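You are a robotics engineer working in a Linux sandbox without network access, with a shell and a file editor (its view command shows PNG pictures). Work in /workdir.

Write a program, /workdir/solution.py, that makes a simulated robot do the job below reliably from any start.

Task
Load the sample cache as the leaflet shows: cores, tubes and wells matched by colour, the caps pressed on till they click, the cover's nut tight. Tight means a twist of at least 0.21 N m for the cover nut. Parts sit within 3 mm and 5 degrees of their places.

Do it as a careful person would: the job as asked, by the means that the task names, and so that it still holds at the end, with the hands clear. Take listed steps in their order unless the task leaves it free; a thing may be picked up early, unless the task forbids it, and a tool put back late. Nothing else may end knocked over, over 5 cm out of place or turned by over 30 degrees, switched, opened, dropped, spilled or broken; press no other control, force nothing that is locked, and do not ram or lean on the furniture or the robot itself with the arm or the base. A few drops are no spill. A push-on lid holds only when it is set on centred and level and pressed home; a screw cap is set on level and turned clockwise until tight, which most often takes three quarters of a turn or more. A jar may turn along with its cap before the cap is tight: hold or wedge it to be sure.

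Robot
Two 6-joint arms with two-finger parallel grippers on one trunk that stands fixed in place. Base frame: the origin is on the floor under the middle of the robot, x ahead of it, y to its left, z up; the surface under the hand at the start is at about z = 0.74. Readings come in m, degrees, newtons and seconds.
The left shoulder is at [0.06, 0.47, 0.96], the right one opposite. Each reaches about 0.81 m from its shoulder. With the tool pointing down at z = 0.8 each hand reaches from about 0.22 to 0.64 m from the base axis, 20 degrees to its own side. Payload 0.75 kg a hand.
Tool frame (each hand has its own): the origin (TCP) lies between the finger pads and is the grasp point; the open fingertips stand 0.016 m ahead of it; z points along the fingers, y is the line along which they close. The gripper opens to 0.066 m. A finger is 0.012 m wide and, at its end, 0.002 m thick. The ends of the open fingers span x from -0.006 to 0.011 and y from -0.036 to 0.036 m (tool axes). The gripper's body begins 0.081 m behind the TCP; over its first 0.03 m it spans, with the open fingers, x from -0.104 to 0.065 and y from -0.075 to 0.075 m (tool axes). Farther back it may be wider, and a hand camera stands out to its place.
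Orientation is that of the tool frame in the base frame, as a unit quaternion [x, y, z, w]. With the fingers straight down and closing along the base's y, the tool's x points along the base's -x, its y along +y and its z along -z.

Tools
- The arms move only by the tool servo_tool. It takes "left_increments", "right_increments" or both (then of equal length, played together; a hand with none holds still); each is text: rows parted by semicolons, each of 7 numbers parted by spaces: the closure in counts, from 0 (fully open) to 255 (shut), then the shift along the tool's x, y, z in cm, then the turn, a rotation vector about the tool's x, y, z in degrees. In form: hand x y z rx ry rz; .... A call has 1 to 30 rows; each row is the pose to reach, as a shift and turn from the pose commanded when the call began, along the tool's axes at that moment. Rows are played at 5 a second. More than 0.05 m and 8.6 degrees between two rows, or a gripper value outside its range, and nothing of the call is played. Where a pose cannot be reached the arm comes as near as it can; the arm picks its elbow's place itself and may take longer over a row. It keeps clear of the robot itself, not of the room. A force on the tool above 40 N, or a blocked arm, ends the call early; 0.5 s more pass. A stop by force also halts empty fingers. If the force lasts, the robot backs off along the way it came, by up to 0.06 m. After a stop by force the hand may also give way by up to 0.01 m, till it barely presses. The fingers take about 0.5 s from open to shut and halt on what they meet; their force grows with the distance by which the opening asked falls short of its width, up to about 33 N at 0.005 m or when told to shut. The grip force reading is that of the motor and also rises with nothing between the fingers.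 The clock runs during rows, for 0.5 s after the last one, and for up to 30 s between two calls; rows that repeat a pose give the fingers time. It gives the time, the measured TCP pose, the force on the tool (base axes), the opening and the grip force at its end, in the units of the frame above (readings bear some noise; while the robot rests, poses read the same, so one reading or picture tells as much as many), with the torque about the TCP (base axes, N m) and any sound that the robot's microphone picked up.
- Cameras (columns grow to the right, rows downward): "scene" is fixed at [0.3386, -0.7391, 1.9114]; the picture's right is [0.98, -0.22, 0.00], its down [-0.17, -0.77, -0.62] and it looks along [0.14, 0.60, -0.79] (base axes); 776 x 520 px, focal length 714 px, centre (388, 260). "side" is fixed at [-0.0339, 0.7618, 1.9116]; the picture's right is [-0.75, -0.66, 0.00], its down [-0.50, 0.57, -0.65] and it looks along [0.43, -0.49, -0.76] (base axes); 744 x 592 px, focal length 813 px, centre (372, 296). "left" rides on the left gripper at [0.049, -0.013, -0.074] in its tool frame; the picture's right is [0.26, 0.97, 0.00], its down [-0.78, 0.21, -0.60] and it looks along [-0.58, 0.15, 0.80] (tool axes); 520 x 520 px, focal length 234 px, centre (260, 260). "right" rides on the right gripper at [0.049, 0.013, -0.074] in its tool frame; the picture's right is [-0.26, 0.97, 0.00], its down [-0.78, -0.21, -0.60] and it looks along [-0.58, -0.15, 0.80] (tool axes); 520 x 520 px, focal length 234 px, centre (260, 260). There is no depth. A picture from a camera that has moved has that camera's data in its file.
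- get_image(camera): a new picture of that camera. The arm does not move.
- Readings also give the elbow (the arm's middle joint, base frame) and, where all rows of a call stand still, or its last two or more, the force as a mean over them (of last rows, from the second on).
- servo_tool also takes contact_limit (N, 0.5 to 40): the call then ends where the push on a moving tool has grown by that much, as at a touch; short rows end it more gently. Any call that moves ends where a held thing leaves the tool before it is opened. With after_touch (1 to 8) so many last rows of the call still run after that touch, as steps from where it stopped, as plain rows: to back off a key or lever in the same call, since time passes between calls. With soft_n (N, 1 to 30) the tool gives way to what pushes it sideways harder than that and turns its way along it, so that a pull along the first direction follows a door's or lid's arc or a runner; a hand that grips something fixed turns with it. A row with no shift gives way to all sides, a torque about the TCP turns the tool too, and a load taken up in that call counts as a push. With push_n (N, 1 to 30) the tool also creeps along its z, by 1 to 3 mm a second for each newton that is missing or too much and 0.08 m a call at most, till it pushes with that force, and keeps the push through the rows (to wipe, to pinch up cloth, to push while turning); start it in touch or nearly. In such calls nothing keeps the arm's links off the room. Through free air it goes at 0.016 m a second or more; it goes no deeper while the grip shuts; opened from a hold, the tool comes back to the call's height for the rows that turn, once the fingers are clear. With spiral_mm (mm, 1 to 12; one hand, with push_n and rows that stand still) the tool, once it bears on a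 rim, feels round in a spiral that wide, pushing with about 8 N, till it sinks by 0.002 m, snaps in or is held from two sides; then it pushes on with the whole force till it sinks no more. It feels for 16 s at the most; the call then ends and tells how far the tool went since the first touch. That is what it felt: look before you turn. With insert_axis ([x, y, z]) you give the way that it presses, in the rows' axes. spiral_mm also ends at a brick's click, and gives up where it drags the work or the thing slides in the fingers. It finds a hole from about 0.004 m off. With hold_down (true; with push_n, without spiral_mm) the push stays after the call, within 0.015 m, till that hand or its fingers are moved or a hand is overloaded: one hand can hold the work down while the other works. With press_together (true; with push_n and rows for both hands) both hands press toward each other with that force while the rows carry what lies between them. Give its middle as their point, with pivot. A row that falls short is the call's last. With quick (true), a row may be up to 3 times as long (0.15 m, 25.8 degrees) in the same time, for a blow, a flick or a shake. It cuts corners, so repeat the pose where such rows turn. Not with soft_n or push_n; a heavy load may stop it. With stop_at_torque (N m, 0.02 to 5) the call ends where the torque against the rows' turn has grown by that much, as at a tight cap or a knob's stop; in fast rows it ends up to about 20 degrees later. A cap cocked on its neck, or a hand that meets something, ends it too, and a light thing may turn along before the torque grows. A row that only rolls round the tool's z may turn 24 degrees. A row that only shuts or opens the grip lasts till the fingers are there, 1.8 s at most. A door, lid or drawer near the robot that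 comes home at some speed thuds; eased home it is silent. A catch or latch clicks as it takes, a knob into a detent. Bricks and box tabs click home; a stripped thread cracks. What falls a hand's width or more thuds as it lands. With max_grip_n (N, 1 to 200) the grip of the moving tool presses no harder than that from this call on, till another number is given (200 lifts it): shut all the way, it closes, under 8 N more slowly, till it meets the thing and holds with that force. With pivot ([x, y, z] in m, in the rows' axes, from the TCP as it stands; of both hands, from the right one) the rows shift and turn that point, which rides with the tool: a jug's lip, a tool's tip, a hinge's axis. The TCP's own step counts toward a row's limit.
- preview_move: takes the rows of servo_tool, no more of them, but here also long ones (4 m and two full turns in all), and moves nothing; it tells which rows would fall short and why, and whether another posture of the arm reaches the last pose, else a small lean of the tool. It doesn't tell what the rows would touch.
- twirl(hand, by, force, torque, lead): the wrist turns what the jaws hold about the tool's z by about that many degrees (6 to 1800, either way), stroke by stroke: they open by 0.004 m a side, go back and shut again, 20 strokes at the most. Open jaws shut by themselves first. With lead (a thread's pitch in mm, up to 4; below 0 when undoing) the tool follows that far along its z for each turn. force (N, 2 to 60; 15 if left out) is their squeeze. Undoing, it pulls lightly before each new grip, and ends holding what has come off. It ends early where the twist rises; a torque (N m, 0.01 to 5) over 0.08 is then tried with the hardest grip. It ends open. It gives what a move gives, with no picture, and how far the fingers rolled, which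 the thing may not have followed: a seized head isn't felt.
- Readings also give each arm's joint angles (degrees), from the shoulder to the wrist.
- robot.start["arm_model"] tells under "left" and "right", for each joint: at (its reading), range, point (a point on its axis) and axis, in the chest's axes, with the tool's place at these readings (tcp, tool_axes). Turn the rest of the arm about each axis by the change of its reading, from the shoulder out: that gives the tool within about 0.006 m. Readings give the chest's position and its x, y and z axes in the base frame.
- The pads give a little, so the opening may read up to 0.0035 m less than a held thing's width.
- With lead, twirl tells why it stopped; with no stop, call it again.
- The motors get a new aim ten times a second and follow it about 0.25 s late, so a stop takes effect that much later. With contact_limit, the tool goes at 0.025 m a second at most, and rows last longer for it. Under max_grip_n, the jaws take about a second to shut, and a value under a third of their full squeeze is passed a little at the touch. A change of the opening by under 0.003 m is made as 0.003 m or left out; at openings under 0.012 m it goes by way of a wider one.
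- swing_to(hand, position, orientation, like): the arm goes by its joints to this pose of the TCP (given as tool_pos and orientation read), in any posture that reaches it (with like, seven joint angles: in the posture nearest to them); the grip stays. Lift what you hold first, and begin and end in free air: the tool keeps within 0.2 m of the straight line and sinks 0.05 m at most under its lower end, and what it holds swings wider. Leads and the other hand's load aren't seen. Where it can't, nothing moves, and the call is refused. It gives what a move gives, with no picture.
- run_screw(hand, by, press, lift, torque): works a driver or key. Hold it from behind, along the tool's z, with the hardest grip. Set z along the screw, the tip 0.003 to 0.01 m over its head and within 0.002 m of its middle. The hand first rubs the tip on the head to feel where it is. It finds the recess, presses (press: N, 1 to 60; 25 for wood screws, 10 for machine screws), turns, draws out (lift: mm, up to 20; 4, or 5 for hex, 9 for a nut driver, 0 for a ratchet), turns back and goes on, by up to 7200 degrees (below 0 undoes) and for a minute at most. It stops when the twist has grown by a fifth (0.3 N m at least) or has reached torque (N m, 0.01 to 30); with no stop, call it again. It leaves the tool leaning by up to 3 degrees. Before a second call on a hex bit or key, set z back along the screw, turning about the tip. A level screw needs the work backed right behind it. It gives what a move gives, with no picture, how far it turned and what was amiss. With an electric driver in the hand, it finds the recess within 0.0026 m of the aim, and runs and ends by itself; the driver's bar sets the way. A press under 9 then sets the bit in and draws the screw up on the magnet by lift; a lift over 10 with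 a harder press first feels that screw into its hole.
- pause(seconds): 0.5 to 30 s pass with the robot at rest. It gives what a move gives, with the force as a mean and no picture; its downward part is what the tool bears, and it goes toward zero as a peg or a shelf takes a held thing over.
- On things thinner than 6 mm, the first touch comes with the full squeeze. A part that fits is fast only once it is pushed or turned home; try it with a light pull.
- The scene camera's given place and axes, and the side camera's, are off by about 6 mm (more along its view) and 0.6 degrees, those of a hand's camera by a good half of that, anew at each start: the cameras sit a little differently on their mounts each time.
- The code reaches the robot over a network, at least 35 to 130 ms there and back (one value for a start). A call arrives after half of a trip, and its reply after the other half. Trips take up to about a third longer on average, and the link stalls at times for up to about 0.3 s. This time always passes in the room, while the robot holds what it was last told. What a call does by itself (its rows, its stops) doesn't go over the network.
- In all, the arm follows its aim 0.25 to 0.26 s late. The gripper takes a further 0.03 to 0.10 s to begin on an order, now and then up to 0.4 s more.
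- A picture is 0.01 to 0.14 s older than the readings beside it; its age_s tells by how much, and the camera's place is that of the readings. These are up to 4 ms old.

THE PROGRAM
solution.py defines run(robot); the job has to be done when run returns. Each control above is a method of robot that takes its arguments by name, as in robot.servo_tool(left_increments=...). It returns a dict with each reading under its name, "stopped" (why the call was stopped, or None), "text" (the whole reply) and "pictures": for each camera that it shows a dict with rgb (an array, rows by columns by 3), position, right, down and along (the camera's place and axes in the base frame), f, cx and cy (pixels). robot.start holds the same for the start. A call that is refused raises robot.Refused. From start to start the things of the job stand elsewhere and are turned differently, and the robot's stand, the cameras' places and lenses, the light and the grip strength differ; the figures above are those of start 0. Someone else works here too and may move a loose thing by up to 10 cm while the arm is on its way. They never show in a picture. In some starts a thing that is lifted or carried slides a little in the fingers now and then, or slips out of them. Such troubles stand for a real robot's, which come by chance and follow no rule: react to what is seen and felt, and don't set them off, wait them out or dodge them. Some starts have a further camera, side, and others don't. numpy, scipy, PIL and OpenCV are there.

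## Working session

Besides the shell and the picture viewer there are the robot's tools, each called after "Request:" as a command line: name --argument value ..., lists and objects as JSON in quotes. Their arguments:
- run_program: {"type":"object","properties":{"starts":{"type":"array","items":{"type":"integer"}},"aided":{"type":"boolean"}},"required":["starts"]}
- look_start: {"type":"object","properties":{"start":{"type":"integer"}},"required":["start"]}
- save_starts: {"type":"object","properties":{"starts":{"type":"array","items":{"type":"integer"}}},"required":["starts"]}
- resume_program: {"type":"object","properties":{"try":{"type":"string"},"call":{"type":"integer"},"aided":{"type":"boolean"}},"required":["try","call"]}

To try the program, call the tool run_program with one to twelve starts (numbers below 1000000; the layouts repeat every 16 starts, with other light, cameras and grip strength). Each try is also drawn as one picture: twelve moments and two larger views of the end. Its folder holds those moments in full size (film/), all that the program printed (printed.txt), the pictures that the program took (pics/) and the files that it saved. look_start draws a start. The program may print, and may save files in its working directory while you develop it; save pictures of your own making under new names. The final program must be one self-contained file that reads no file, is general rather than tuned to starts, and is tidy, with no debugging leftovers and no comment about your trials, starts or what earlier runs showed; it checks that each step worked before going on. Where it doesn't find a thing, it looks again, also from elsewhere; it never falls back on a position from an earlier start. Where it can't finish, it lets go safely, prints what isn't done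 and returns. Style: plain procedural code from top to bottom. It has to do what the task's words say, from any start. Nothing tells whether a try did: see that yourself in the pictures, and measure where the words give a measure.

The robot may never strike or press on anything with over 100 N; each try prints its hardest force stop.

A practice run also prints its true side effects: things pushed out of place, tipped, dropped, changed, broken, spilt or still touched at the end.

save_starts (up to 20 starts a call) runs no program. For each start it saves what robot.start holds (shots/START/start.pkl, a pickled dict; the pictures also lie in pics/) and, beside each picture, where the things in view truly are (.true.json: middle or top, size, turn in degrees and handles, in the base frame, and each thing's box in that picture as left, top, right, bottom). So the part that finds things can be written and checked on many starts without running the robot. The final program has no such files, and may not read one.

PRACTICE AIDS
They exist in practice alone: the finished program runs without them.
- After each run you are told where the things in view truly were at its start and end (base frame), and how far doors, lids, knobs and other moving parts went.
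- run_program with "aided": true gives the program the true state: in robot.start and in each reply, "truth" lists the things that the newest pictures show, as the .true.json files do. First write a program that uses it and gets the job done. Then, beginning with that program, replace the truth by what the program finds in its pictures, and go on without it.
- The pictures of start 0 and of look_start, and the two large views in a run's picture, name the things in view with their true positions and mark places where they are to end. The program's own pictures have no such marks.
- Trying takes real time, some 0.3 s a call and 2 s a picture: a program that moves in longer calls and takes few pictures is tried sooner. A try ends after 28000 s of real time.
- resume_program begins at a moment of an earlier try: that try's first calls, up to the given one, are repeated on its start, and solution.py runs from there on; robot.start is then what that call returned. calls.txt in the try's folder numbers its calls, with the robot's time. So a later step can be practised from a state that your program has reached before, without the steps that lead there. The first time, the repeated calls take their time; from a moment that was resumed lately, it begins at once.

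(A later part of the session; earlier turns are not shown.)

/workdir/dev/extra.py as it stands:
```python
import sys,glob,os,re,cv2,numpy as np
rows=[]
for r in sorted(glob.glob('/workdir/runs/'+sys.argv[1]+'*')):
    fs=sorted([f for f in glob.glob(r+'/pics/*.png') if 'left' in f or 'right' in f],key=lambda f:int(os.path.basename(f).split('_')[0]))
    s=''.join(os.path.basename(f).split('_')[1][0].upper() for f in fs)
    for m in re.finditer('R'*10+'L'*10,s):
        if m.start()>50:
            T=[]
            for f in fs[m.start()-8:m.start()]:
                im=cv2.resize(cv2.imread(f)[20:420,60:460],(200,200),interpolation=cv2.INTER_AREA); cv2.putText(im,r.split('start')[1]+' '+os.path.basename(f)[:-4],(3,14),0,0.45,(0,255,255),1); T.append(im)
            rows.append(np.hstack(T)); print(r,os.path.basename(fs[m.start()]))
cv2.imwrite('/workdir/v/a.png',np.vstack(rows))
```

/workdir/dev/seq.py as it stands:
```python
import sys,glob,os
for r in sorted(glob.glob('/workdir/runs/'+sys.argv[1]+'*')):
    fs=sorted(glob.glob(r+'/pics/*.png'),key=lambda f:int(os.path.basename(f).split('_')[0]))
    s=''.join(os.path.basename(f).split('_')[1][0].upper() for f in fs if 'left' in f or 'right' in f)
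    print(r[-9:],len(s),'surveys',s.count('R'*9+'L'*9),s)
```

Request:
run_program --starts '[7308,7309,7310,7311,7312,7313,7314,7315,7316,7317,7318,7319]'

```text
start 7308: the program ran to its end; ended at 934 s after 703 calls; force stops 0; side effects: none; picture: runs/026_start7308/film.png
truly, at the start (base frame, m): cache base middle [0.508, 0.096, 0.803], turned -86.0 degrees; black tube middle [0.659, 0.335, 0.75], turned 84.0 degrees; black basalt core middle [0.518, 0.282, 0.777], turned 84.0 degrees; red tube middle [0.584, 0.276, 0.783], turned 84.0 degrees; red sandstone core middle [0.513, 0.228, 0.777], turned 84.0 degrees; green tube middle [0.666, 0.271, 0.75], turned 94.0 degrees; green olivine core middle [0.524, 0.337, 0.777], turned 84.0 degrees; brass spacer middle [0.593, -0.068, 0.778], turned -32.0 degrees; cache cover middle [0.665, -0.179, 0.756], turned 89.0 degrees; seal cap middle [0.544, -0.036, 0.76], turned 62.0 degrees; seal cap middle [0.453, -0.062, 0.752], turned -53.0 degrees; seal cap middle [0.545, -0.114, 0.76], turned 162.0 degrees; cover nut middle [0.54, -0.218, 0.756], turned -60.0 degrees; cap board middle [0.588, -0.115, 0.753], turned -88.0 degrees; core holder middle [0.551, 0.279, 0.752], turned -96.0 degrees; blue t-shirt middle [0.526, -0.377, 0.768], its own corners (two of the hem, then the upper outer ends) [[0.548, -0.295, 0.742], [0.625, -0.46, 0.749], [0.502, -0.434, 0.741], [0.509, -0.35, 0.741]], the middle of its top edge [0.506, -0.442, 0.743], 20% lying open
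truly, at the end (base frame, m): cache base middle [0.305, -0.001, 0.803], turned -72.0 degrees; black tube middle [0.338, 0.01, 0.783], turned -73.0 degrees; black basalt core middle [0.338, 0.009, 0.799], turned -1.0 degrees; red tube middle [0.279, 0.022, 0.783], turned 31.0 degrees; red sandstone core middle [0.279, 0.022, 0.799], turned 55.0 degrees; green tube middle [0.298, -0.035, 0.783], turned -58.0 degrees; green olivine core middle [0.298, -0.036, 0.799], turned 28.0 degrees; brass spacer middle [0.304, -0.001, 0.802], turned -113.0 degrees; cache cover middle [0.304, -0.001, 0.841], turned 92.0 degrees; seal cap middle [0.298, -0.035, 0.82], turned 50.0 degrees; seal cap middle [0.279, 0.022, 0.82], turned -92.0 degrees; seal cap middle [0.338, 0.01, 0.82], turned 155.0 degrees; cover nut middle [0.305, -0.001, 0.858], turned -154.0 degrees; blue t-shirt middle [0.526, -0.377, 0.768], its own corners (two of the hem, then the upper outer ends) [[0.548, -0.295, 0.742], [0.625, -0.46, 0.749], [0.502, -0.434, 0.741], [0.509, -0.35, 0.741]], the middle of its top edge [0.506, -0.442, 0.743], 20% lying open; core holder middle [0.549, 0.28, 0.752], turned -96.0 degrees; blue t-shirt middle [0.54, 0.51, 0.769], its own corners (two of the hem, then the upper outer ends) [[0.642, 0.462, 0.742], [0.543, 0.574, 0.741], [0.543, 0.553, 0.76], [0.576, 0.431, 0.741]], the middle of its top edge [0.472, 0.533, 0.745], 21% lying open
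The cache is loaded, the caps have clicked and the nut is twisted down with 0.47 N m.

start 7309: the program ran to its end; ended at 922 s after 676 calls; force stops 0; side effects: none; picture: runs/026_start7309/film.png
truly, at the start (base frame, m): cache base middle [0.562, 0.045, 0.803], turned -87.0 degrees; black tube middle [0.603, 0.355, 0.757], turned -144.0 degrees; black basalt core middle [0.504, 0.239, 0.777], turned 79.0 degrees; red tube middle [0.569, 0.227, 0.783], turned 79.0 degrees; red sandstone core middle [0.494, 0.185, 0.777], turned 79.0 degrees; green tube middle [0.558, 0.173, 0.783], turned 79.0 degrees; green olivine core middle [0.514, 0.293, 0.777], turned 79.0 degrees; brass spacer middle [0.593, -0.066, 0.778], turned 64.0 degrees; cache cover middle [0.651, -0.19, 0.756], turned 14.0 degrees; seal cap middle [0.474, -0.03, 0.752], turned -94.0 degrees; seal cap middle [0.548, -0.125, 0.76], turned 24.0 degrees; seal cap middle [0.481, -0.22, 0.76], turned -117.0 degrees; cover nut middle [0.502, -0.268, 0.756], turned 90.0 degrees; core holder middle [0.536, 0.233, 0.752], turned -101.0 degrees; blue t-shirt middle [0.54, 0.462, 0.768], its own corners (two of the hem, then the upper outer ends) [[0.643, 0.414, 0.742], [0.543, 0.524, 0.741], [0.543, 0.503, 0.76], [0.575, 0.382, 0.741]], the middle of its top edge [0.472, 0.483, 0.745], 21% lying open; cap board middle [0.568, -0.179, 0.753], turned -90.0 degrees
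truly, at the end (base frame, m): cache base middle [0.301, -0.009, 0.803], turned -88.0 degrees; black tube middle [0.336, -0.008, 0.783], turned 4.0 degrees; black basalt core middle [0.336, -0.008, 0.799], turned 67.0 degrees; red tube middle [0.282, 0.021, 0.783], turned 40.0 degrees; red sandstone core middle [0.282, 0.021, 0.799], turned 49.0 degrees; green tube middle [0.285, -0.04, 0.783], turned -1.0 degrees; green olivine core middle [0.284, -0.04, 0.799], turned 21.0 degrees; brass spacer middle [0.301, -0.009, 0.802], turned -158.0 degrees; cache cover middle [0.301, -0.009, 0.841], turned 42.0 degrees; seal cap middle [0.282, 0.021, 0.82], turned -37.0 degrees; seal cap middle [0.285, -0.04, 0.82], turned 52.0 degrees; seal cap middle [0.336, -0.008, 0.82], turned -137.0 degrees; cover nut middle [0.301, -0.009, 0.858], turned -135.0 degrees; blue t-shirt middle [0.526, -0.427, 0.768], its own corners (two of the hem, then the upper outer ends) [[0.548, -0.345, 0.742], [0.625, -0.51, 0.749], [0.502, -0.484, 0.741], [0.509, -0.4, 0.741]], the middle of its top edge [0.506, -0.492, 0.743], 20% lying open; blue t-shirt middle [0.54, 0.462, 0.768], its own corners (two of the hem, then the upper outer ends) [[0.643, 0.414, 0.742], [0.543, 0.524, 0.741], [0.543, 0.503, 0.76], [0.576, 0.382, 0.741]], the middle of its top edge [0.472, 0.483, 0.745], 21% lying open; core holder middle [0.536, 0.233, 0.752], turned -101.0 degrees
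The cache is loaded, the caps have clicked and the nut is twisted down with 0.39 N m.

start 7310: the program ran to its end; ended at 853 s after 640 calls; force stops 0; side effects: none; picture: runs/026_start7310/film.png
truly, at the start (base frame, m): cache base middle [0.528, 0.158, 0.803], turned -93.0 degrees; black tube middle [0.635, 0.426, 0.775], turned 83.0 degrees; black basalt core middle [0.496, 0.326, 0.777], turned 100.0 degrees; red tube middle [0.561, 0.337, 0.783], turned 100.0 degrees; red sandstone core middle [0.506, 0.272, 0.777], turned 100.0 degrees; green tube middle [0.571, 0.283, 0.783], turned 100.0 degrees; green olivine core middle [0.487, 0.38, 0.777], turned 100.0 degrees; brass spacer middle [0.592, 0.029, 0.778], turned -96.0 degrees; cache cover middle [0.664, -0.13, 0.756], turned -79.0 degrees; seal cap middle [0.553, -0.007, 0.76], turned -85.0 degrees; seal cap middle [0.507, -0.024, 0.76], turned 87.0 degrees; seal cap middle [0.448, -0.125, 0.752], turned -5.0 degrees; cover nut middle [0.5, -0.139, 0.756], turned 87.0 degrees; core holder middle [0.529, 0.332, 0.752], turned -80.0 degrees; blue t-shirt middle [0.54, 0.56, 0.769], its own corners (two of the hem, then the upper outer ends) [[0.642, 0.512, 0.742], [0.543, 0.624, 0.741], [0.543, 0.603, 0.76], [0.576, 0.481, 0.741]], the middle of its top edge [0.472, 0.583, 0.745], 21% lying open; blue t-shirt middle [0.526, -0.327, 0.768], its own corners (two of the hem, then the upper outer ends) [[0.548, -0.245, 0.742], [0.625, -0.41, 0.749], [0.502, -0.384, 0.741], [0.509, -0.3, 0.741]], the middle of its top edge [0.506, -0.392, 0.743], 20% lying open
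truly, at the end (base frame, m): cache base middle [0.296, -0.005, 0.803], turned -70.0 degrees; black tube middle [0.329, 0.007, 0.783], turned -35.0 degrees; black basalt core middle [0.329, 0.007, 0.799], turned 104.0 degrees; red tube middle [0.269, 0.018, 0.783], turned 51.0 degrees; red sandstone core middle [0.269, 0.017, 0.799], turned 60.0 degrees; green tube middle [0.29, -0.039, 0.783], turned 28.0 degrees; green olivine core middle [0.29, -0.039, 0.799], turned 37.0 degrees; brass spacer middle [0.296, -0.004, 0.802], turned 131.0 degrees; cache cover middle [0.296, -0.004, 0.841], turned -141.0 degrees; seal cap middle [0.329, 0.007, 0.82], turned -116.0 degrees; seal cap middle [0.29, -0.039, 0.82], turned 111.0 degrees; seal cap middle [0.269, 0.018, 0.82], turned -34.0 degrees; cover nut middle [0.296, -0.005, 0.858], turned -80.0 degrees; blue t-shirt middle [0.526, -0.327, 0.768], its own corners (two of the hem, then the upper outer ends) [[0.548, -0.245, 0.742], [0.625, -0.41, 0.749], [0.502, -0.384, 0.741], [0.509, -0.3, 0.741]], the middle of its top edge [0.506, -0.392, 0.743], 20% lying open; core holder middle [0.528, 0.332, 0.752], turned -80.0 degrees; blue t-shirt middle [0.54, 0.56, 0.769], its own corners (two of the hem, then the upper outer ends) [[0.642, 0.512, 0.742], [0.543, 0.624, 0.741], [0.543, 0.603, 0.76], [0.576, 0.481, 0.741]], the middle of its top edge [0.472, 0.583, 0.745], 21% lying open
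The cache is loaded, the caps have clicked and the nut is twisted down with 0.36 N m.

start 7311: the program ran to its end; ended at 1028 s after 755 calls; force stops 0; side effects: none; picture: runs/026_start7311/film.png
truly, at the start (base frame, m): cache base middle [0.58, 0.065, 0.803], turned 97.0 degrees; black tube middle [0.655, 0.313, 0.75], turned -99.0 degrees; black basalt core middle [0.513, 0.25, 0.777], turned 89.0 degrees; red tube middle [0.579, 0.249, 0.783], turned 89.0 degrees; red sandstone core middle [0.512, 0.195, 0.777], turned 89.0 degrees; green tube middle [0.578, 0.194, 0.783], turned 89.0 degrees; green olivine core middle [0.514, 0.305, 0.777], turned 89.0 degrees; brass spacer middle [0.603, -0.275, 0.747], turned 3.0 degrees; cache cover middle [0.607, -0.126, 0.756], turned -10.0 degrees; seal cap middle [0.499, -0.034, 0.76], turned 20.0 degrees; seal cap middle [0.451, -0.102, 0.752], turned 100.0 degrees; seal cap middle [0.48, -0.16, 0.76], turned -148.0 degrees; cover nut middle [0.478, -0.252, 0.753], turned 165.0 degrees; core holder middle [0.546, 0.249, 0.752], turned -91.0 degrees; cap board middle [0.57, -0.13, 0.753], turned -87.0 degrees; blue t-shirt middle [0.54, 0.461, 0.769], its own corners (two of the hem, then the upper outer ends) [[0.641, 0.413, 0.742], [0.543, 0.524, 0.741], [0.543, 0.503, 0.76], [0.576, 0.381, 0.741]], the middle of its top edge [0.472, 0.483, 0.745], 21% lying open
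truly, at the end (base frame, m): cache base middle [0.298, 0.002, 0.803], turned 68.0 degrees; black tube middle [0.266, 0.015, 0.783], turned 2.0 degrees; black basalt core middle [0.266, 0.015, 0.799], turned 54.0 degrees; red tube middle [0.303, -0.033, 0.783], turned 37.0 degrees; red sandstone core middle [0.302, -0.033, 0.799], turned 60.0 degrees; green tube middle [0.326, 0.023, 0.783], turned 14.0 degrees; green olivine core middle [0.325, 0.024, 0.799], turned 49.0 degrees; brass spacer middle [0.298, 0.002, 0.802], turned 40.0 degrees; cache cover middle [0.298, 0.003, 0.841], turned 15.0 degrees; seal cap middle [0.303, -0.033, 0.82], turned 33.0 degrees; seal cap middle [0.266, 0.015, 0.82], turned 87.0 degrees; seal cap middle [0.326, 0.023, 0.82], turned -135.0 degrees; cover nut middle [0.298, 0.002, 0.858], turned 170.0 degrees; blue t-shirt middle [0.526, -0.427, 0.768], its own corners (two of the hem, then the upper outer ends) [[0.548, -0.345, 0.742], [0.625, -0.51, 0.749], [0.503, -0.484, 0.741], [0.509, -0.4, 0.741]], the middle of its top edge [0.506, -0.492, 0.743], 20% lying open; blue t-shirt middle [0.54, 0.461, 0.769], its own corners (two of the hem, then the upper outer ends) [[0.641, 0.413, 0.742], [0.543, 0.524, 0.741], [0.543, 0.503, 0.76], [0.576, 0.381, 0.741]], the middle of its top edge [0.472, 0.483, 0.745], 21% lying open; core holder middle [0.544, 0.25, 0.752], turned -91.0 degrees
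The cache is loaded, the caps have clicked and the nut is twisted down with 0.39 N m.

start 7312: the program ran to its end; ended at 856 s after 659 calls; force stops 0; side effects: none; picture: runs/026_start7312/film.png
truly, at the start (base frame, m): cache base middle [0.534, 0.162, 0.803], turned -10.0 degrees; black tube middle [0.598, 0.466, 0.759], turned -54.0 degrees; black basalt core middle [0.525, 0.335, 0.777], turned 90.0 degrees; red tube middle [0.635, 0.356, 0.775], turned 93.0 degrees; red sandstone core middle [0.525, 0.28, 0.777], turned 90.0 degrees; green tube middle [0.591, 0.28, 0.783], turned 90.0 degrees; green olivine core middle [0.525, 0.39, 0.777], turned 90.0 degrees; brass spacer middle [0.602, 0.069, 0.77], turned 2.0 degrees; cache cover middle [0.616, -0.122, 0.756], turned 1.0 degrees; seal cap middle [0.473, 0.037, 0.76], turned -137.0 degrees; seal cap middle [0.51, -0.032, 0.76], turned -177.0 degrees; seal cap middle [0.466, -0.075, 0.76], turned 107.0 degrees; cover nut middle [0.445, -0.151, 0.748], turned -85.0 degrees; cap board middle [0.558, -0.055, 0.753], turned -90.0 degrees; core holder middle [0.558, 0.335, 0.752], turned -90.0 degrees; blue t-shirt middle [0.54, 0.562, 0.767], its own corners (two of the hem, then the upper outer ends) [[0.642, 0.514, 0.742], [0.543, 0.624, 0.741], [0.543, 0.604, 0.76], [0.576, 0.482, 0.741]], the middle of its top edge [0.472, 0.583, 0.745], 21% lying open
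truly, at the end (base frame, m): cache base middle [0.302, 0.008, 0.803], turned -49.0 degrees; black tube middle [0.328, 0.031, 0.783], turned 24.0 degrees; black basalt core middle [0.328, 0.032, 0.799], turned 15.0 degrees; red tube middle [0.269, 0.019, 0.783], turned 53.0 degrees; red sandstone core middle [0.269, 0.02, 0.799], turned 37.0 degrees; green tube middle [0.309, -0.026, 0.783], turned 33.0 degrees; green olivine core middle [0.308, -0.026, 0.799], turned 24.0 degrees; brass spacer middle [0.302, 0.008, 0.802], turned -107.0 degrees; cache cover middle [0.302, 0.008, 0.841], turned 25.0 degrees; seal cap middle [0.269, 0.019, 0.82], turned -135.0 degrees; seal cap middle [0.328, 0.031, 0.82], turned -166.0 degrees; seal cap middle [0.309, -0.026, 0.82], turned 122.0 degrees; cover nut middle [0.302, 0.008, 0.858], turned 58.0 degrees; blue t-shirt middle [0.526, -0.327, 0.768], its own corners (two of the hem, then the upper outer ends) [[0.548, -0.245, 0.742], [0.625, -0.41, 0.749], [0.503, -0.384, 0.741], [0.509, -0.3, 0.741]], the middle of its top edge [0.506, -0.392, 0.743], 20% lying open; core holder middle [0.555, 0.336, 0.752], turned -90.0 degrees; blue t-shirt middle [0.54, 0.562, 0.768], its own corners (two of the hem, then the upper outer ends) [[0.642, 0.514, 0.742], [0.543, 0.624, 0.741], [0.543, 0.604, 0.76], [0.576, 0.482, 0.741]], the middle of its top edge [0.472, 0.583, 0.745], 21% lying open
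The cache is loaded, the caps have clicked and the nut is twisted down with 0.36 N m.

start 7313: the program ran to its end; ended at 1045 s after 757 calls; force stops 0; side effects: none; picture: runs/026_start7313/film.png
truly, at the start (base frame, m): cache base middle [0.531, 0.057, 0.803], turned 107.0 degrees; black tube middle [0.571, 0.288, 0.783], turned 83.0 degrees; black basalt core middle [0.498, 0.242, 0.777], turned 83.0 degrees; red tube middle [0.564, 0.234, 0.783], turned 83.0 degrees; red sandstone core middle [0.492, 0.187, 0.777], turned 83.0 degrees; green tube middle [0.557, 0.179, 0.783], turned 83.0 degrees; green olivine core middle [0.505, 0.296, 0.777], turned 83.0 degrees; brass spacer middle [0.624, -0.118, 0.778], turned -70.0 degrees; cache cover middle [0.646, -0.231, 0.756], turned 2.0 degrees; seal cap middle [0.56, -0.076, 0.76], turned 102.0 degrees; seal cap middle [0.497, -0.108, 0.76], turned 19.0 degrees; seal cap middle [0.476, -0.176, 0.76], turned -58.0 degrees; cover nut middle [0.523, -0.276, 0.752], turned -2.0 degrees; core holder middle [0.531, 0.238, 0.752], turned -97.0 degrees; blue t-shirt middle [0.54, 0.461, 0.769], its own corners (two of the hem, then the upper outer ends) [[0.641, 0.413, 0.742], [0.543, 0.524, 0.741], [0.543, 0.503, 0.76], [0.576, 0.381, 0.741]], the middle of its top edge [0.472, 0.483, 0.745], 21% lying open; cap board middle [0.554, -0.153, 0.753], turned -95.0 degrees
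truly, at the end (base frame, m): cache base middle [0.301, 0.003, 0.803], turned 107.0 degrees; black tube middle [0.268, -0.007, 0.783], turned 85.0 degrees; black basalt core middle [0.268, -0.007, 0.799], turned 94.0 degrees; red tube middle [0.326, -0.021, 0.783], turned -162.0 degrees; red sandstone core middle [0.326, -0.021, 0.799], turned 54.0 degrees; green tube middle [0.309, 0.038, 0.783], turned 52.0 degrees; green olivine core middle [0.309, 0.038, 0.799], turned 41.0 degrees; brass spacer middle [0.301, 0.003, 0.802], turned -82.0 degrees; cache cover middle [0.301, 0.003, 0.841], turned 44.0 degrees; seal cap middle [0.268, -0.007, 0.82], turned 136.0 degrees; seal cap middle [0.326, -0.021, 0.82], turned 67.0 degrees; seal cap middle [0.309, 0.038, 0.82], turned -27.0 degrees; cover nut middle [0.301, 0.003, 0.858], turned 131.0 degrees; blue t-shirt middle [0.526, -0.427, 0.768], its own corners (two of the hem, then the upper outer ends) [[0.548, -0.345, 0.742], [0.625, -0.51, 0.749], [0.503, -0.484, 0.741], [0.509, -0.4, 0.741]], the middle of its top edge [0.506, -0.492, 0.743], 20% lying open; blue t-shirt middle [0.54, 0.461, 0.769], its own corners (two of the hem, then the upper outer ends) [[0.641, 0.413, 0.742], [0.543, 0.524, 0.741], [0.543, 0.503, 0.76], [0.576, 0.381, 0.741]], the middle of its top edge [0.472, 0.483, 0.745], 21% lying open; core holder middle [0.528, 0.239, 0.752], turned -97.0 degrees
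The cache is loaded, the caps have clicked and the nut is twisted down with 0.40 N m.

start 7314: the program ran to its end; ended at 1006 s after 719 calls; force stops 0; side effects: none; picture: runs/026_start7314/film.png
truly, at the start (base frame, m): cache base middle [0.538, 0.102, 0.803], turned 98.0 degrees; black tube middle [0.636, 0.318, 0.775], turned 102.0 degrees; black basalt core middle [0.518, 0.278, 0.777], turned 92.0 degrees; red tube middle [0.584, 0.281, 0.783], turned 92.0 degrees; red sandstone core middle [0.52, 0.223, 0.777], turned 92.0 degrees; green tube middle [0.659, 0.236, 0.75], turned -91.0 degrees; green olivine core middle [0.516, 0.333, 0.777], turned 92.0 degrees; brass spacer middle [0.585, -0.046, 0.778], turned 105.0 degrees; cache cover middle [0.632, -0.151, 0.756], turned -143.0 degrees; seal cap middle [0.451, -0.045, 0.752], turned 87.0 degrees; seal cap middle [0.482, -0.109, 0.76], turned -31.0 degrees; seal cap middle [0.449, -0.147, 0.752], turned 122.0 degrees; cover nut middle [0.524, -0.184, 0.756], turned 66.0 degrees; cap board middle [0.573, -0.109, 0.753], turned -87.0 degrees; core holder middle [0.551, 0.279, 0.752], turned -88.0 degrees; blue t-shirt middle [0.526, -0.377, 0.768], its own corners (two of the hem, then the upper outer ends) [[0.548, -0.295, 0.742], [0.625, -0.46, 0.749], [0.502, -0.434, 0.741], [0.509, -0.35, 0.741]], the middle of its top edge [0.506, -0.442, 0.743], 20% lying open
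truly, at the end (base frame, m): cache base middle [0.292, -0.009, 0.803], turned 70.0 degrees; black tube middle [0.259, 0.002, 0.783], turned 62.0 degrees; black basalt core middle [0.259, 0.003, 0.799], turned 53.0 degrees; red tube middle [0.298, -0.044, 0.783], turned 37.0 degrees; red sandstone core middle [0.298, -0.044, 0.799], turned 54.0 degrees; green tube middle [0.319, 0.013, 0.783], turned 130.0 degrees; green olivine core middle [0.319, 0.013, 0.799], turned 23.0 degrees; brass spacer middle [0.292, -0.01, 0.802], turned 162.0 degrees; cache cover middle [0.292, -0.009, 0.841], turned -109.0 degrees; seal cap middle [0.259, 0.002, 0.82], turned -5.0 degrees; seal cap middle [0.319, 0.013, 0.82], turned -28.0 degrees; seal cap middle [0.298, -0.044, 0.82], turned 132.0 degrees; cover nut middle [0.292, -0.009, 0.858], turned 48.0 degrees; blue t-shirt middle [0.526, -0.377, 0.768], its own corners (two of the hem, then the upper outer ends) [[0.548, -0.295, 0.742], [0.625, -0.46, 0.749], [0.502, -0.434, 0.741], [0.509, -0.35, 0.741]], the middle of its top edge [0.506, -0.442, 0.743], 20% lying open; core holder middle [0.549, 0.28, 0.752], turned -88.0 degrees; blue t-shirt middle [0.54, 0.51, 0.769], its own corners (two of the hem, then the upper outer ends) [[0.642, 0.462, 0.742], [0.543, 0.574, 0.741], [0.543, 0.553, 0.76], [0.576, 0.431, 0.741]], the middle of its top edge [0.472, 0.533, 0.745], 21% lying open
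The cache is loaded, the caps have clicked and the nut is twisted down with 0.45 N m.

start 7315: the program ran to its end; ended at 982 s after 699 calls; force stops 0; side effects: none; picture: runs/026_start7315/film.png
truly, at the start (base frame, m): cache base middle [0.524, 0.145, 0.803], turned -89.0 degrees; black tube middle [0.568, 0.383, 0.783], turned 89.0 degrees; black basalt core middle [0.501, 0.329, 0.777], turned 89.0 degrees; red tube middle [0.627, 0.331, 0.775], turned -175.0 degrees; red sandstone core middle [0.5, 0.274, 0.777], turned 89.0 degrees; green tube middle [0.566, 0.273, 0.783], turned 89.0 degrees; green olivine core middle [0.502, 0.384, 0.777], turned 89.0 degrees; brass spacer middle [0.645, -0.037, 0.778], turned -80.0 degrees; cache cover middle [0.636, -0.128, 0.756], turned -90.0 degrees; seal cap middle [0.439, 0.014, 0.752], turned 86.0 degrees; seal cap middle [0.509, -0.077, 0.76], turned -86.0 degrees; seal cap middle [0.467, -0.096, 0.76], turned -170.0 degrees; cover nut middle [0.547, -0.166, 0.756], turned -68.0 degrees; core holder middle [0.534, 0.328, 0.752], turned -91.0 degrees; cap board middle [0.559, -0.079, 0.753], turned -90.0 degrees; blue t-shirt middle [0.539, 0.561, 0.769], its own corners (two of the hem, then the upper outer ends) [[0.641, 0.513, 0.742], [0.543, 0.624, 0.741], [0.543, 0.603, 0.76], [0.576, 0.481, 0.741]], the middle of its top edge [0.472, 0.583, 0.745], 21% lying open
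truly, at the end (base frame, m): cache base middle [0.304, 0.001, 0.803], turned -112.0 degrees; black tube middle [0.337, -0.012, 0.783], turned 76.0 degrees; red tube middle [0.299, 0.035, 0.783], turned 134.0 degrees; green tube middle [0.276, -0.021, 0.783], turned -25.0 degrees; green olivine core middle [0.277, -0.021, 0.799], turned -9.0 degrees; brass spacer middle [0.304, 0.001, 0.802], turned 56.0 degrees; cache cover middle [0.304, 0.001, 0.841], turned -31.0 degrees; seal cap middle [0.337, -0.012, 0.82], turned -171.0 degrees; seal cap middle [0.276, -0.021, 0.82], turned -55.0 degrees; seal cap middle [0.299, 0.035, 0.82], turned -124.0 degrees; cover nut middle [0.304, 0.001, 0.858], turned 93.0 degrees; blue t-shirt middle [0.526, -0.327, 0.768], its own corners (two of the hem, then the upper outer ends) [[0.548, -0.245, 0.742], [0.625, -0.41, 0.749], [0.503, -0.384, 0.741], [0.509, -0.3, 0.741]], the middle of its top edge [0.506, -0.392, 0.743], 20% lying open; core holder middle [0.533, 0.328, 0.752], turned -91.0 degrees; blue t-shirt middle [0.539, 0.561, 0.769], its own corners (two of the hem, then the upper outer ends) [[0.641, 0.513, 0.742], [0.543, 0.624, 0.741], [0.543, 0.603, 0.76], [0.576, 0.481, 0.741]], the middle of its top edge [0.472, 0.583, 0.745], 21% lying open
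The cache is loaded, the caps have clicked and the nut is twisted down with 0.39 N m.

start 7316: the program ran to its end; ended at 915 s after 693 calls; force stops 0; side effects: none; picture: runs/026_start7316/film.png
truly, at the start (base frame, m): cache base middle [0.588, 0.054, 0.803], turned 174.0 degrees; black tube middle [0.576, 0.302, 0.783], turned 92.0 degrees; black basalt core middle [0.512, 0.245, 0.777], turned 92.0 degrees; red tube middle [0.634, 0.306, 0.775], turned -64.0 degrees; red sandstone core middle [0.514, 0.19, 0.777], turned 92.0 degrees; green tube middle [0.58, 0.192, 0.783], turned 92.0 degrees; green olivine core middle [0.51, 0.3, 0.777], turned 92.0 degrees; brass spacer middle [0.666, -0.05, 0.77], turned 150.0 degrees; cache cover middle [0.587, -0.225, 0.756], turned 78.0 degrees; seal cap middle [0.534, -0.087, 0.76], turned -5.0 degrees; seal cap middle [0.487, -0.102, 0.76], turned 103.0 degrees; seal cap middle [0.482, -0.174, 0.76], turned -105.0 degrees; cover nut middle [0.493, -0.245, 0.756], turned 90.0 degrees; core holder middle [0.545, 0.246, 0.752], turned -88.0 degrees; blue t-shirt middle [0.526, -0.427, 0.768], its own corners (two of the hem, then the upper outer ends) [[0.548, -0.345, 0.742], [0.625, -0.51, 0.749], [0.502, -0.484, 0.741], [0.509, -0.4, 0.741]], the middle of its top edge [0.506, -0.492, 0.743], 20% lying open; blue t-shirt middle [0.54, 0.46, 0.769], its own corners (two of the hem, then the upper outer ends) [[0.642, 0.412, 0.742], [0.543, 0.524, 0.741], [0.543, 0.503, 0.76], [0.576, 0.381, 0.741]], the middle of its top edge [0.472, 0.483, 0.745], 21% lying open
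truly, at the end (base frame, m): cache base middle [0.298, 0.002, 0.803], turned 173.0 degrees; black tube middle [0.294, -0.033, 0.783], turned 29.0 degrees; black basalt core middle [0.294, -0.033, 0.799], turned 35.0 degrees; red tube middle [0.33, 0.016, 0.783], turned -161.0 degrees; red sandstone core middle [0.329, 0.015, 0.799], turned 10.0 degrees; green tube middle [0.27, 0.023, 0.783], turned 43.0 degrees; green olivine core middle [0.27, 0.023, 0.799], turned 43.0 degrees; brass spacer middle [0.298, 0.003, 0.802], turned 79.0 degrees; cache cover middle [0.298, 0.003, 0.841], turned 114.0 degrees; seal cap middle [0.27, 0.023, 0.82], turned -36.0 degrees; seal cap middle [0.33, 0.016, 0.82], turned 103.0 degrees; seal cap middle [0.294, -0.033, 0.82], turned -89.0 degrees; cover nut middle [0.298, 0.002, 0.858], turned 176.0 degrees; blue t-shirt middle [0.526, -0.427, 0.768], its own corners (two of the hem, then the upper outer ends) [[0.548, -0.345, 0.742], [0.625, -0.51, 0.749], [0.502, -0.484, 0.741], [0.509, -0.4, 0.741]], the middle of its top edge [0.506, -0.492, 0.743], 20% lying open; blue t-shirt middle [0.54, 0.46, 0.769], its own corners (two of the hem, then the upper outer ends) [[0.642, 0.412, 0.742], [0.543, 0.524, 0.741], [0.543, 0.503, 0.76], [0.576, 0.381, 0.741]], the middle of its top edge [0.472, 0.483, 0.745], 21% lying open; core holder middle [0.543, 0.246, 0.752], turned -88.0 degrees
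The cache is loaded, the caps have clicked and the nut is twisted down with 0.37 N m.

start 7317: the program ran to its end; ended at 956 s after 732 calls; force stops 0; side effects: none; picture: runs/026_start7317/film.png
truly, at the start (base frame, m): cache base middle [0.582, 0.048, 0.803], turned 107.0 degrees; black tube middle [0.59, 0.366, 0.76], turned 26.0 degrees; black basalt core middle [0.518, 0.236, 0.777], turned 92.0 degrees; red tube middle [0.584, 0.238, 0.783], turned 92.0 degrees; red sandstone core middle [0.52, 0.181, 0.777], turned 92.0 degrees; green tube middle [0.586, 0.183, 0.783], turned 92.0 degrees; green olivine core middle [0.517, 0.291, 0.777], turned 92.0 degrees; brass spacer middle [0.45, -0.073, 0.77], turned -173.0 degrees; cache cover middle [0.64, -0.227, 0.756], turned 76.0 degrees; seal cap middle [0.503, -0.112, 0.76], turned -71.0 degrees; seal cap middle [0.449, -0.167, 0.752], turned 3.0 degrees; seal cap middle [0.507, -0.194, 0.76], turned 93.0 degrees; cover nut middle [0.468, -0.272, 0.75], turned 22.0 degrees; core holder middle [0.551, 0.237, 0.752], turned -88.0 degrees; cap board middle [0.57, -0.161, 0.753], turned -87.0 degrees; blue t-shirt middle [0.54, 0.462, 0.768], its own corners (two of the hem, then the upper outer ends) [[0.642, 0.413, 0.742], [0.543, 0.524, 0.741], [0.543, 0.503, 0.76], [0.576, 0.382, 0.741]], the middle of its top edge [0.472, 0.483, 0.745], 21% lying open
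truly, at the end (base frame, m): cache base middle [0.307, -0.002, 0.803], turned 148.0 degrees; black tube middle [0.288, -0.032, 0.783], turned -159.0 degrees; black basalt core middle [0.288, -0.032, 0.799], turned 29.0 degrees; red tube middle [0.341, -0.003, 0.783], turned 109.0 degrees; red sandstone core middle [0.342, -0.003, 0.799], turned 81.0 degrees; green tube middle [0.29, 0.029, 0.783], turned 63.0 degrees; green olivine core middle [0.289, 0.029, 0.799], turned 57.0 degrees; brass spacer middle [0.306, -0.001, 0.802], turned 68.0 degrees; cache cover middle [0.307, -0.002, 0.841], turned 112.0 degrees; seal cap middle [0.29, 0.029, 0.82], turned 0.0 degrees; seal cap middle [0.341, -0.003, 0.82], turned -74.0 degrees; seal cap middle [0.288, -0.032, 0.82], turned 122.0 degrees; cover nut middle [0.307, -0.002, 0.858], turned -120.0 degrees; blue t-shirt middle [0.526, -0.427, 0.768], its own corners (two of the hem, then the upper outer ends) [[0.548, -0.345, 0.742], [0.625, -0.51, 0.749], [0.502, -0.484, 0.741], [0.509, -0.4, 0.741]], the middle of its top edge [0.506, -0.492, 0.743], 20% lying open; blue t-shirt middle [0.54, 0.461, 0.768], its own corners (two of the hem, then the upper outer ends) [[0.642, 0.413, 0.742], [0.543, 0.524, 0.741], [0.543, 0.503, 0.76], [0.576, 0.382, 0.741]], the middle of its top edge [0.472, 0.483, 0.745], 21% lying open; core holder middle [0.548, 0.238, 0.752], turned -88.0 degrees
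The cache is loaded, the caps have clicked and the nut is twisted down with 0.38 N m.

start 7318: the program ran to its end; ended at 1181 s after 896 calls; force stops 0; side effects: none; picture: runs/026_start7318/film.png
truly, at the start (base frame, m): cache base middle [0.598, 0.048, 0.803], turned -81.0 degrees; black tube middle [0.658, 0.31, 0.75], turned 91.0 degrees; black basalt core middle [0.521, 0.228, 0.777], turned 90.0 degrees; red tube middle [0.587, 0.228, 0.783], turned 90.0 degrees; red sandstone core middle [0.521, 0.173, 0.777], turned 90.0 degrees; green tube middle [0.638, 0.217, 0.775], turned 60.0 degrees; green olivine core middle [0.521, 0.283, 0.777], turned 90.0 degrees; brass spacer middle [0.548, -0.051, 0.778], turned 8.0 degrees; cache cover middle [0.603, -0.22, 0.756], turned 10.0 degrees; seal cap middle [0.465, -0.019, 0.752], turned 13.0 degrees; seal cap middle [0.511, -0.109, 0.76], turned -150.0 degrees; seal cap middle [0.448, -0.192, 0.752], turned 105.0 degrees; cover nut middle [0.508, -0.246, 0.756], turned 94.0 degrees; cap board middle [0.566, -0.152, 0.753], turned -86.0 degrees; blue t-shirt middle [0.526, -0.427, 0.768], its own corners (two of the hem, then the upper outer ends) [[0.548, -0.345, 0.742], [0.625, -0.51, 0.749], [0.503, -0.484, 0.741], [0.509, -0.4, 0.741]], the middle of its top edge [0.506, -0.492, 0.743], 20% lying open; core holder middle [0.554, 0.228, 0.752], turned -90.0 degrees
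truly, at the end (base frame, m): cache base middle [0.304, 0.006, 0.803], turned -86.0 degrees; black tube middle [0.339, 0.008, 0.783], turned -39.0 degrees; black basalt core middle [0.339, 0.008, 0.799], turned 98.0 degrees; red tube middle [0.284, 0.035, 0.783], turned 52.0 degrees; red sandstone core middle [0.284, 0.034, 0.799], turned 61.0 degrees; green tube middle [0.289, -0.026, 0.783], turned -35.0 degrees; green olivine core middle [0.288, -0.026, 0.799], turned 33.0 degrees; brass spacer middle [0.304, 0.006, 0.802], turned 35.0 degrees; cache cover middle [0.305, 0.006, 0.841], turned 56.0 degrees; seal cap middle [0.289, -0.026, 0.82], turned -168.0 degrees; seal cap middle [0.284, 0.035, 0.82], turned -70.0 degrees; seal cap middle [0.339, 0.008, 0.82], turned -169.0 degrees; cover nut middle [0.304, 0.006, 0.858], turned -75.0 degrees; blue t-shirt middle [0.526, -0.427, 0.768], its own corners (two of the hem, then the upper outer ends) [[0.548, -0.345, 0.742], [0.625, -0.51, 0.749], [0.503, -0.484, 0.741], [0.509, -0.4, 0.741]], the middle of its top edge [0.506, -0.492, 0.743], 20% lying open; blue t-shirt middle [0.54, 0.461, 0.769], its own corners (two of the hem, then the upper outer ends) [[0.641, 0.413, 0.742], [0.543, 0.524, 0.741], [0.543, 0.503, 0.76], [0.576, 0.381, 0.741]], the middle of its top edge [0.472, 0.483, 0.745], 21% lying open; core holder middle [0.552, 0.229, 0.752], turned -90.0 degrees
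The cache is loaded, the caps have clicked and the nut is twisted down with 0.38 N m.

start 7319: the program ran to its end; ended at 848 s after 638 calls; force stops 0; side effects: none; picture: runs/026_start7319/film.png
truly, at the start (base frame, m): cache base middle [0.59, 0.069, 0.803], turned -89.0 degrees; black tube middle [0.61, 0.321, 0.783], turned -156.0 degrees; black basalt core middle [0.506, 0.241, 0.777], turned 84.0 degrees; red tube middle [0.572, 0.235, 0.783], turned 84.0 degrees; red sandstone core middle [0.501, 0.186, 0.777], turned 84.0 degrees; green tube middle [0.567, 0.18, 0.783], turned 84.0 degrees; green olivine core middle [0.512, 0.296, 0.777], turned 84.0 degrees; brass spacer middle [0.628, -0.068, 0.778], turned -116.0 degrees; cache cover middle [0.592, -0.222, 0.756], turned -69.0 degrees; seal cap middle [0.453, -0.027, 0.752], turned 87.0 degrees; seal cap middle [0.503, -0.104, 0.76], turned -176.0 degrees; seal cap middle [0.481, -0.171, 0.76], turned -143.0 degrees; cover nut middle [0.493, -0.245, 0.756], turned 90.0 degrees; core holder middle [0.539, 0.238, 0.752], turned -96.0 degrees; cap board middle [0.558, -0.155, 0.753], turned -90.0 degrees; blue t-shirt middle [0.54, 0.46, 0.769], its own corners (two of the hem, then the upper outer ends) [[0.642, 0.412, 0.742], [0.543, 0.524, 0.741], [0.543, 0.503, 0.76], [0.576, 0.381, 0.741]], the middle of its top edge [0.472, 0.483, 0.745], 21% lying open
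truly, at the end (base frame, m): cache base middle [0.3, 0.002, 0.803], turned -83.0 degrees; black tube middle [0.334, 0.006, 0.783], turned -146.0 degrees; black basalt core middle [0.334, 0.007, 0.799], turned 80.0 degrees; red tube middle [0.279, 0.03, 0.783], turned 38.0 degrees; red sandstone core middle [0.278, 0.03, 0.799], turned 63.0 degrees; green tube middle [0.286, -0.03, 0.783], turned 11.0 degrees; green olivine core middle [0.286, -0.03, 0.799], turned 36.0 degrees; brass spacer middle [0.3, 0.002, 0.802], turned 14.0 degrees; cache cover middle [0.3, 0.002, 0.841], turned -33.0 degrees; seal cap middle [0.279, 0.03, 0.82], turned 106.0 degrees; seal cap middle [0.286, -0.03, 0.82], turned -149.0 degrees; seal cap middle [0.334, 0.006, 0.82], turned -163.0 degrees; cover nut middle [0.3, 0.002, 0.858], turned 104.0 degrees; blue t-shirt middle [0.526, -0.427, 0.768], its own corners (two of the hem, then the upper outer ends) [[0.548, -0.345, 0.742], [0.625, -0.51, 0.749], [0.502, -0.484, 0.741], [0.509, -0.4, 0.741]], the middle of its top edge [0.506, -0.492, 0.743], 20% lying open; blue t-shirt middle [0.54, 0.46, 0.769], its own corners (two of the hem, then the upper outer ends) [[0.642, 0.412, 0.742], [0.543, 0.524, 0.741], [0.543, 0.503, 0.76], [0.576, 0.381, 0.741]], the middle of its top edge [0.472, 0.483, 0.745], 21% lying open; core holder middle [0.538, 0.238, 0.752], turned -96.0 degrees
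The cache is loaded, the caps have clicked and the nut is twisted down with 0.40 N m.
```

```bash
cd /workdir; python3 - <<'E'
import numpy as np
R={7308:((.305,-.001,-72),(.338,.01),(.279,.022),(.298,-.035)),7309:((.301,-.009,-88),(.336,-.008),(.282,.021),(.285,-.04)),
7310:((.296,-.005,-70),(.329,.007),(.269,.018),(.29,-.039)),7311:((.298,.002,68),(.266,.015),(.303,-.033),(.326,.023)),
7312:((.302,.008,-49),(.328,.031),(.269,.019),(.309,-.026)),7313:((.301,.003,107),(.268,-.007),(.326,-.021),(.309,.038)),
7314:((.292,-.009,70),(.259,.002),(.298,-.044),(.319,.013)),7315:((.304,.001,-112),(.337,-.012),(.299,.035),(.276,-.021)),
7316:((.298,.002,173),(.294,-.033),(.33,.016),(.27,.023)),7317:((.307,-.002,148),(.288,-.032),(.341,-.003),(.29,.029)),
7318:((.304,.006,-86),(.339,.008),(.284,.035),(.289,-.026)),7319:((.3,.002,-83),(.334,.006),(.279,.03),(.286,-.03))}
for s,(b,*T) in R.items():
    print(s,[round(float(np.hypot(*(np.array(t)-b[:2]-.035*np.array([np.cos(np.radians(b[2]+a)),np.sin(np.radians(b[2]+a))])))*1000),1) for t,a in zip(T,(90,210,330))])
E
python3 dev/seq.py 026 | cut -c1-260; python3 dev/extra.py 026; ls runs/026_start7315 runs/026_start7315/film; head -5 runs/026_start7315/calls.txt; grep -c . runs/026_start7315/calls.txt
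```

```text
7308 [0.3, 0.4, 0.4]
7309 [0.2, 0.6, 0.4]
7310 [0.1, 0.5, 0.5]
7311 [0.5, 0.4, 0.7]
7312 [0.4, 0.4, 0.5]
7313 [0.5, 0.6, 0.9]
7314 [1.0, 0.5, 0.5]
7315 [0.6, 0.7, 0.6]
7316 [0.4, 0.4, 0.1]
7317 [0.6, 1.0, 0.6]
7318 [0.4, 0.4, 0.6]
7319 [0.8, 0.1, 0.4]
start7308 143 surveys 2 LRRRRRRRRRRRLLLLLLLLLLLLLLLLLLLRRRRRRRRRRRRRRRRRLLLLLLLLLLLLLRLRLLLLLLRRLRLLLLLLRRLRLLLRLRLLLRLRLLLRLRRRRLRLRRRLRLRRRLRLRRRLRLRRRLRLRRRLRLLRLRR
start7309 135 surveys 2 LRRRRRRRRRRRLLLLLLLLLLLLLLLLLLLRRRRRRRRRRRRRRRRRLLLLLLLLLLRRLLLRLRLLLRLRLLLRRLRLLLRLRLLLRLRLLLRLRRRRLRLRRRLRLRRRLRLRRRLRLRRRLRLRRRLRLRR
start7310 130 surveys 2 LRRRRRRRRRRRLLLLLLLLLLLLLLLLLLLRRRRRRRRRRRRRRRRRLLLLLLLLLLLLLRLRLLLRLRLLLRLRLLLRLRLLLRLRLLLRLRRRRLRLRRRLRLRRRLRLLLRLRRRLRLRRRLRLRR
start7311 145 surveys 2 LRRRRRRRRRRRLLLLLLLLLLLLLLLLLLLRRRRRRRRRRRRRRRRRLLLLLLLLLLLLLRLRLLLRLRLLLLLLRRLRLLLRLRLLLRLRLLLRLRRRRLRLRRRLRLRRRRRRLRLRRRRRRLLRLRRRLRLRRRRRLRLLL
start7312 137 surveys 2 LRRRRRRRRRRRLLLLLLLLLLLLLLLLLLLLLRRRRRRRRRRRRRRRRRLLLLLLLLLLLLLRLRLLLRLRLLLRRLRLLLRLRLLLRLRLLLRLRLLLRLRRRRLRLRRRLRLRLLLLRLRRRRLRLRRRLRLLL
start7313 158 surveys 3 LRRRRRRRRRRRLLLLLLLLLLLLLLLLLLLRRRRRRRRRRRRRRRRRLLLLLLLLLLLLLRLRLLRRRRRRRRRRLLLLLLLLLLLLLLLLRRLRLLLRLRLLLRLRLLLRLRLLLRLRRRRLRLRRRLRLRRRLRLRRRLRLRRRLRLRRRLRLLL
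start7314 142 surveys 2 LRRRRRRRRRRRLLLLLLLLLLLLLLLLLLLRRRRRRRRRRRRRRRRRLLLLLLLLLLLLLRLRLLLRLRLLLLLLLRRLRLLLRLRLLLRLRLLLRLRRRRLRLRRRLRLRRRRRRRRLRLRRRLRLRRRLRLRRRLRLRR
start7315 137 surveys 2 LRRRRRRRRRRRLLLLLLLLLLLLLLLLLLLRRRRRRRRRRRRRRRRRLLLLLLLLLLLLLRLRLLLRLRLLLRLRLLLRLRLLLRLRLLLRLRRRRLRLRRRLRLLLLLLLLLLRLRRRLRLRRRLRLRRRLRLRR
start7316 139 surveys 2 LRRRRRRRRRRRLLLLLLLLLLLLLLLLLLLRRRRRRRRRRRRRRRRRLLLLLLLLLLLLLRLRLLLRLRLLLRLRLLLRLRLLLLRLRLLLRLRRRRLRLRLRRRLRLRLRRRLRLRRLRLLRLRRRLRLRRRLRLLL
start7317 157 surveys 3 LRRRRRRRRRRRLLLLLLLLLLLLLLLLLLLRRRRRRRRRRRRRRRRRLLLLLLLLLLLLLRLRLLLLRLRLLLRRLRLLLRLRLLLRLRLLLRLRRRRRRRRRRRRRLLLLLLLLLLRRRLRLRRRLRLRRRLRLLLRLRRRRLRLRRRLRLRLRR
start7318 186 surveys 4 LRRRRRRRRRRRLLLLLLLLLLLLLLLLLLLRRRRRRRRRRRRRRRRRLLLLLLLLLLLLLRLRLLLRLRLLLLLRRRRRRRRRRLLLLLLLLLLLLLRRLRLLLRLRLLLRLRLLLRLRRRRLRLLLLLLLRLRRRRRRRLRLRRRLRLRRRRRRRRRRRRLLLLLLLLLLRRRLRLRRRLRLLL
start7319 132 surveys 2 LRRRRRRRRRRRLLLLLLLLLLLLLLLLLLLRRRRRRRRRRRRRRRRRLLLLLLLLLLLLLRLRLLLRLRLLLLRLRLLLRLRLLLRLRLLLRLRRRRLRLRRRLRLRRRLRLRRLRLRRRLRLRRRLRLLL
/workdir/runs/026_start7313 274_right.png
/workdir/runs/026_start7317 443_right.png
/workdir/runs/026_start7318 341_right.png
/workdir/runs/026_start7318 756_right.png
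runs/026_start7315:
calls.txt
film
film.png
pics
printed.txt
solution.py

runs/026_start7315/film:
00_0s.png
01_34s.png
02_78s.png
03_114s.png
04_163s.png
05_232s.png
06_357s.png
07_489s.png
08_640s.png
09_748s.png
10_881s.png
11_982s.png
1 1.2 s swing_to
2 3.6 s swing_to
3 5.0 s swing_to
4 6.0 s servo_tool
5 6.2 s get_image
698
```

View /workdir/v/a.png

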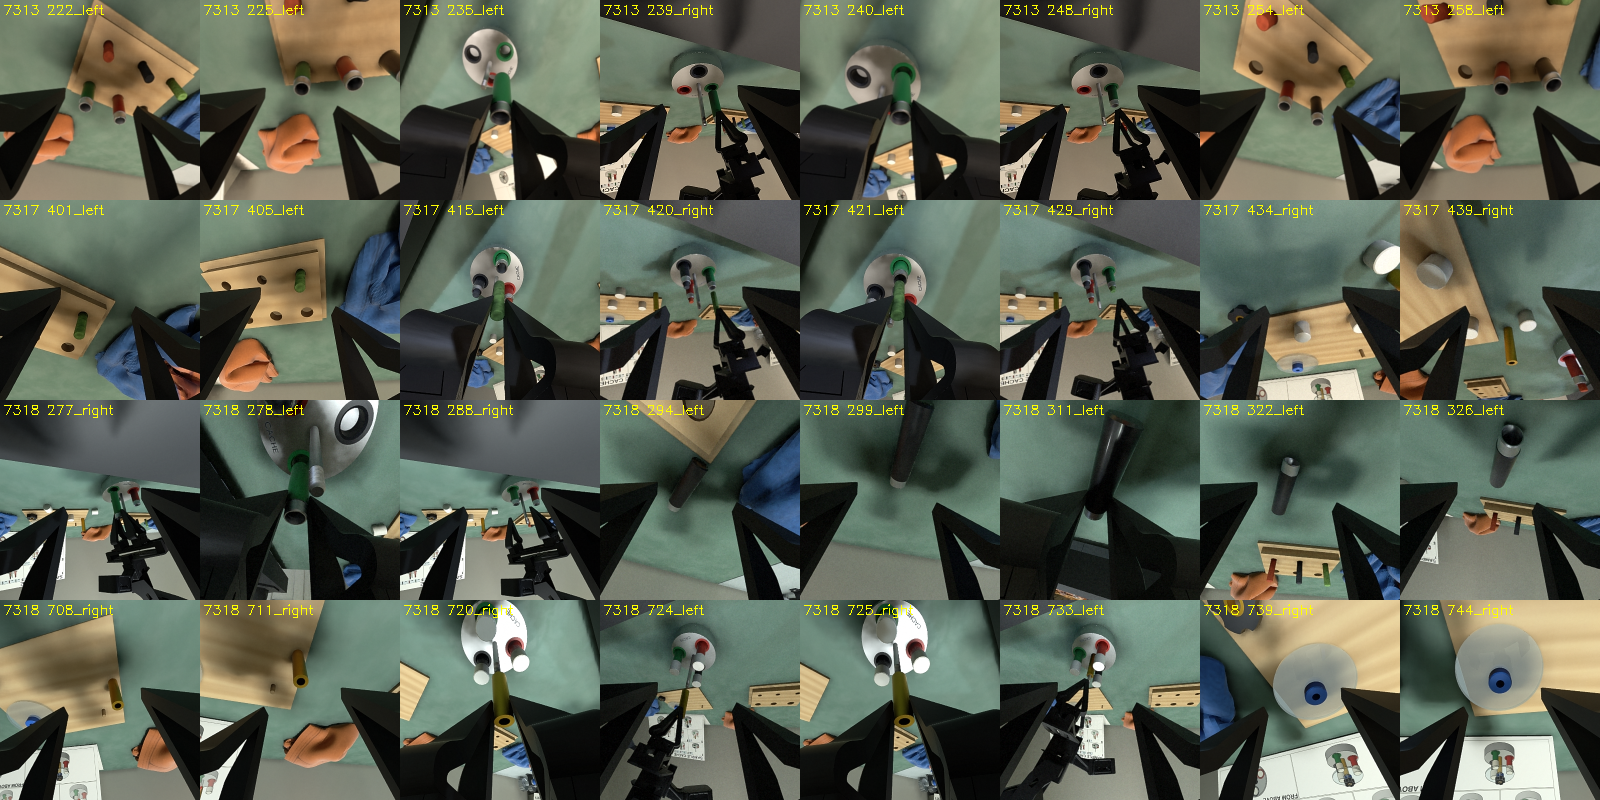

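```bash
cd /workdir; python3 - <<'E'
import glob,os,cv2,numpy as np
r='runs/026_start7315'
fs=sorted([f for f in glob.glob(r+'/pics/*.png') if 'left' in f or 'right' in f],key=lambda f:int(os.path.basename(f).split('_')[0]))
T=[]
for f in fs[76:100]:
    im=cv2.resize(cv2.imread(f)[40:400,80:440],(260,260),interpolation=cv2.INTER_AREA); cv2.putText(im,os.path.basename(f)[:-4],(3,14),0,0.45,(0,255,255),1); T.append(im)
cv2.imwrite('v/b.png',np.vstack([np.hstack(T[i:i+6]) for i in range(0,24,6)]))
E
```

```text
(no output)
```

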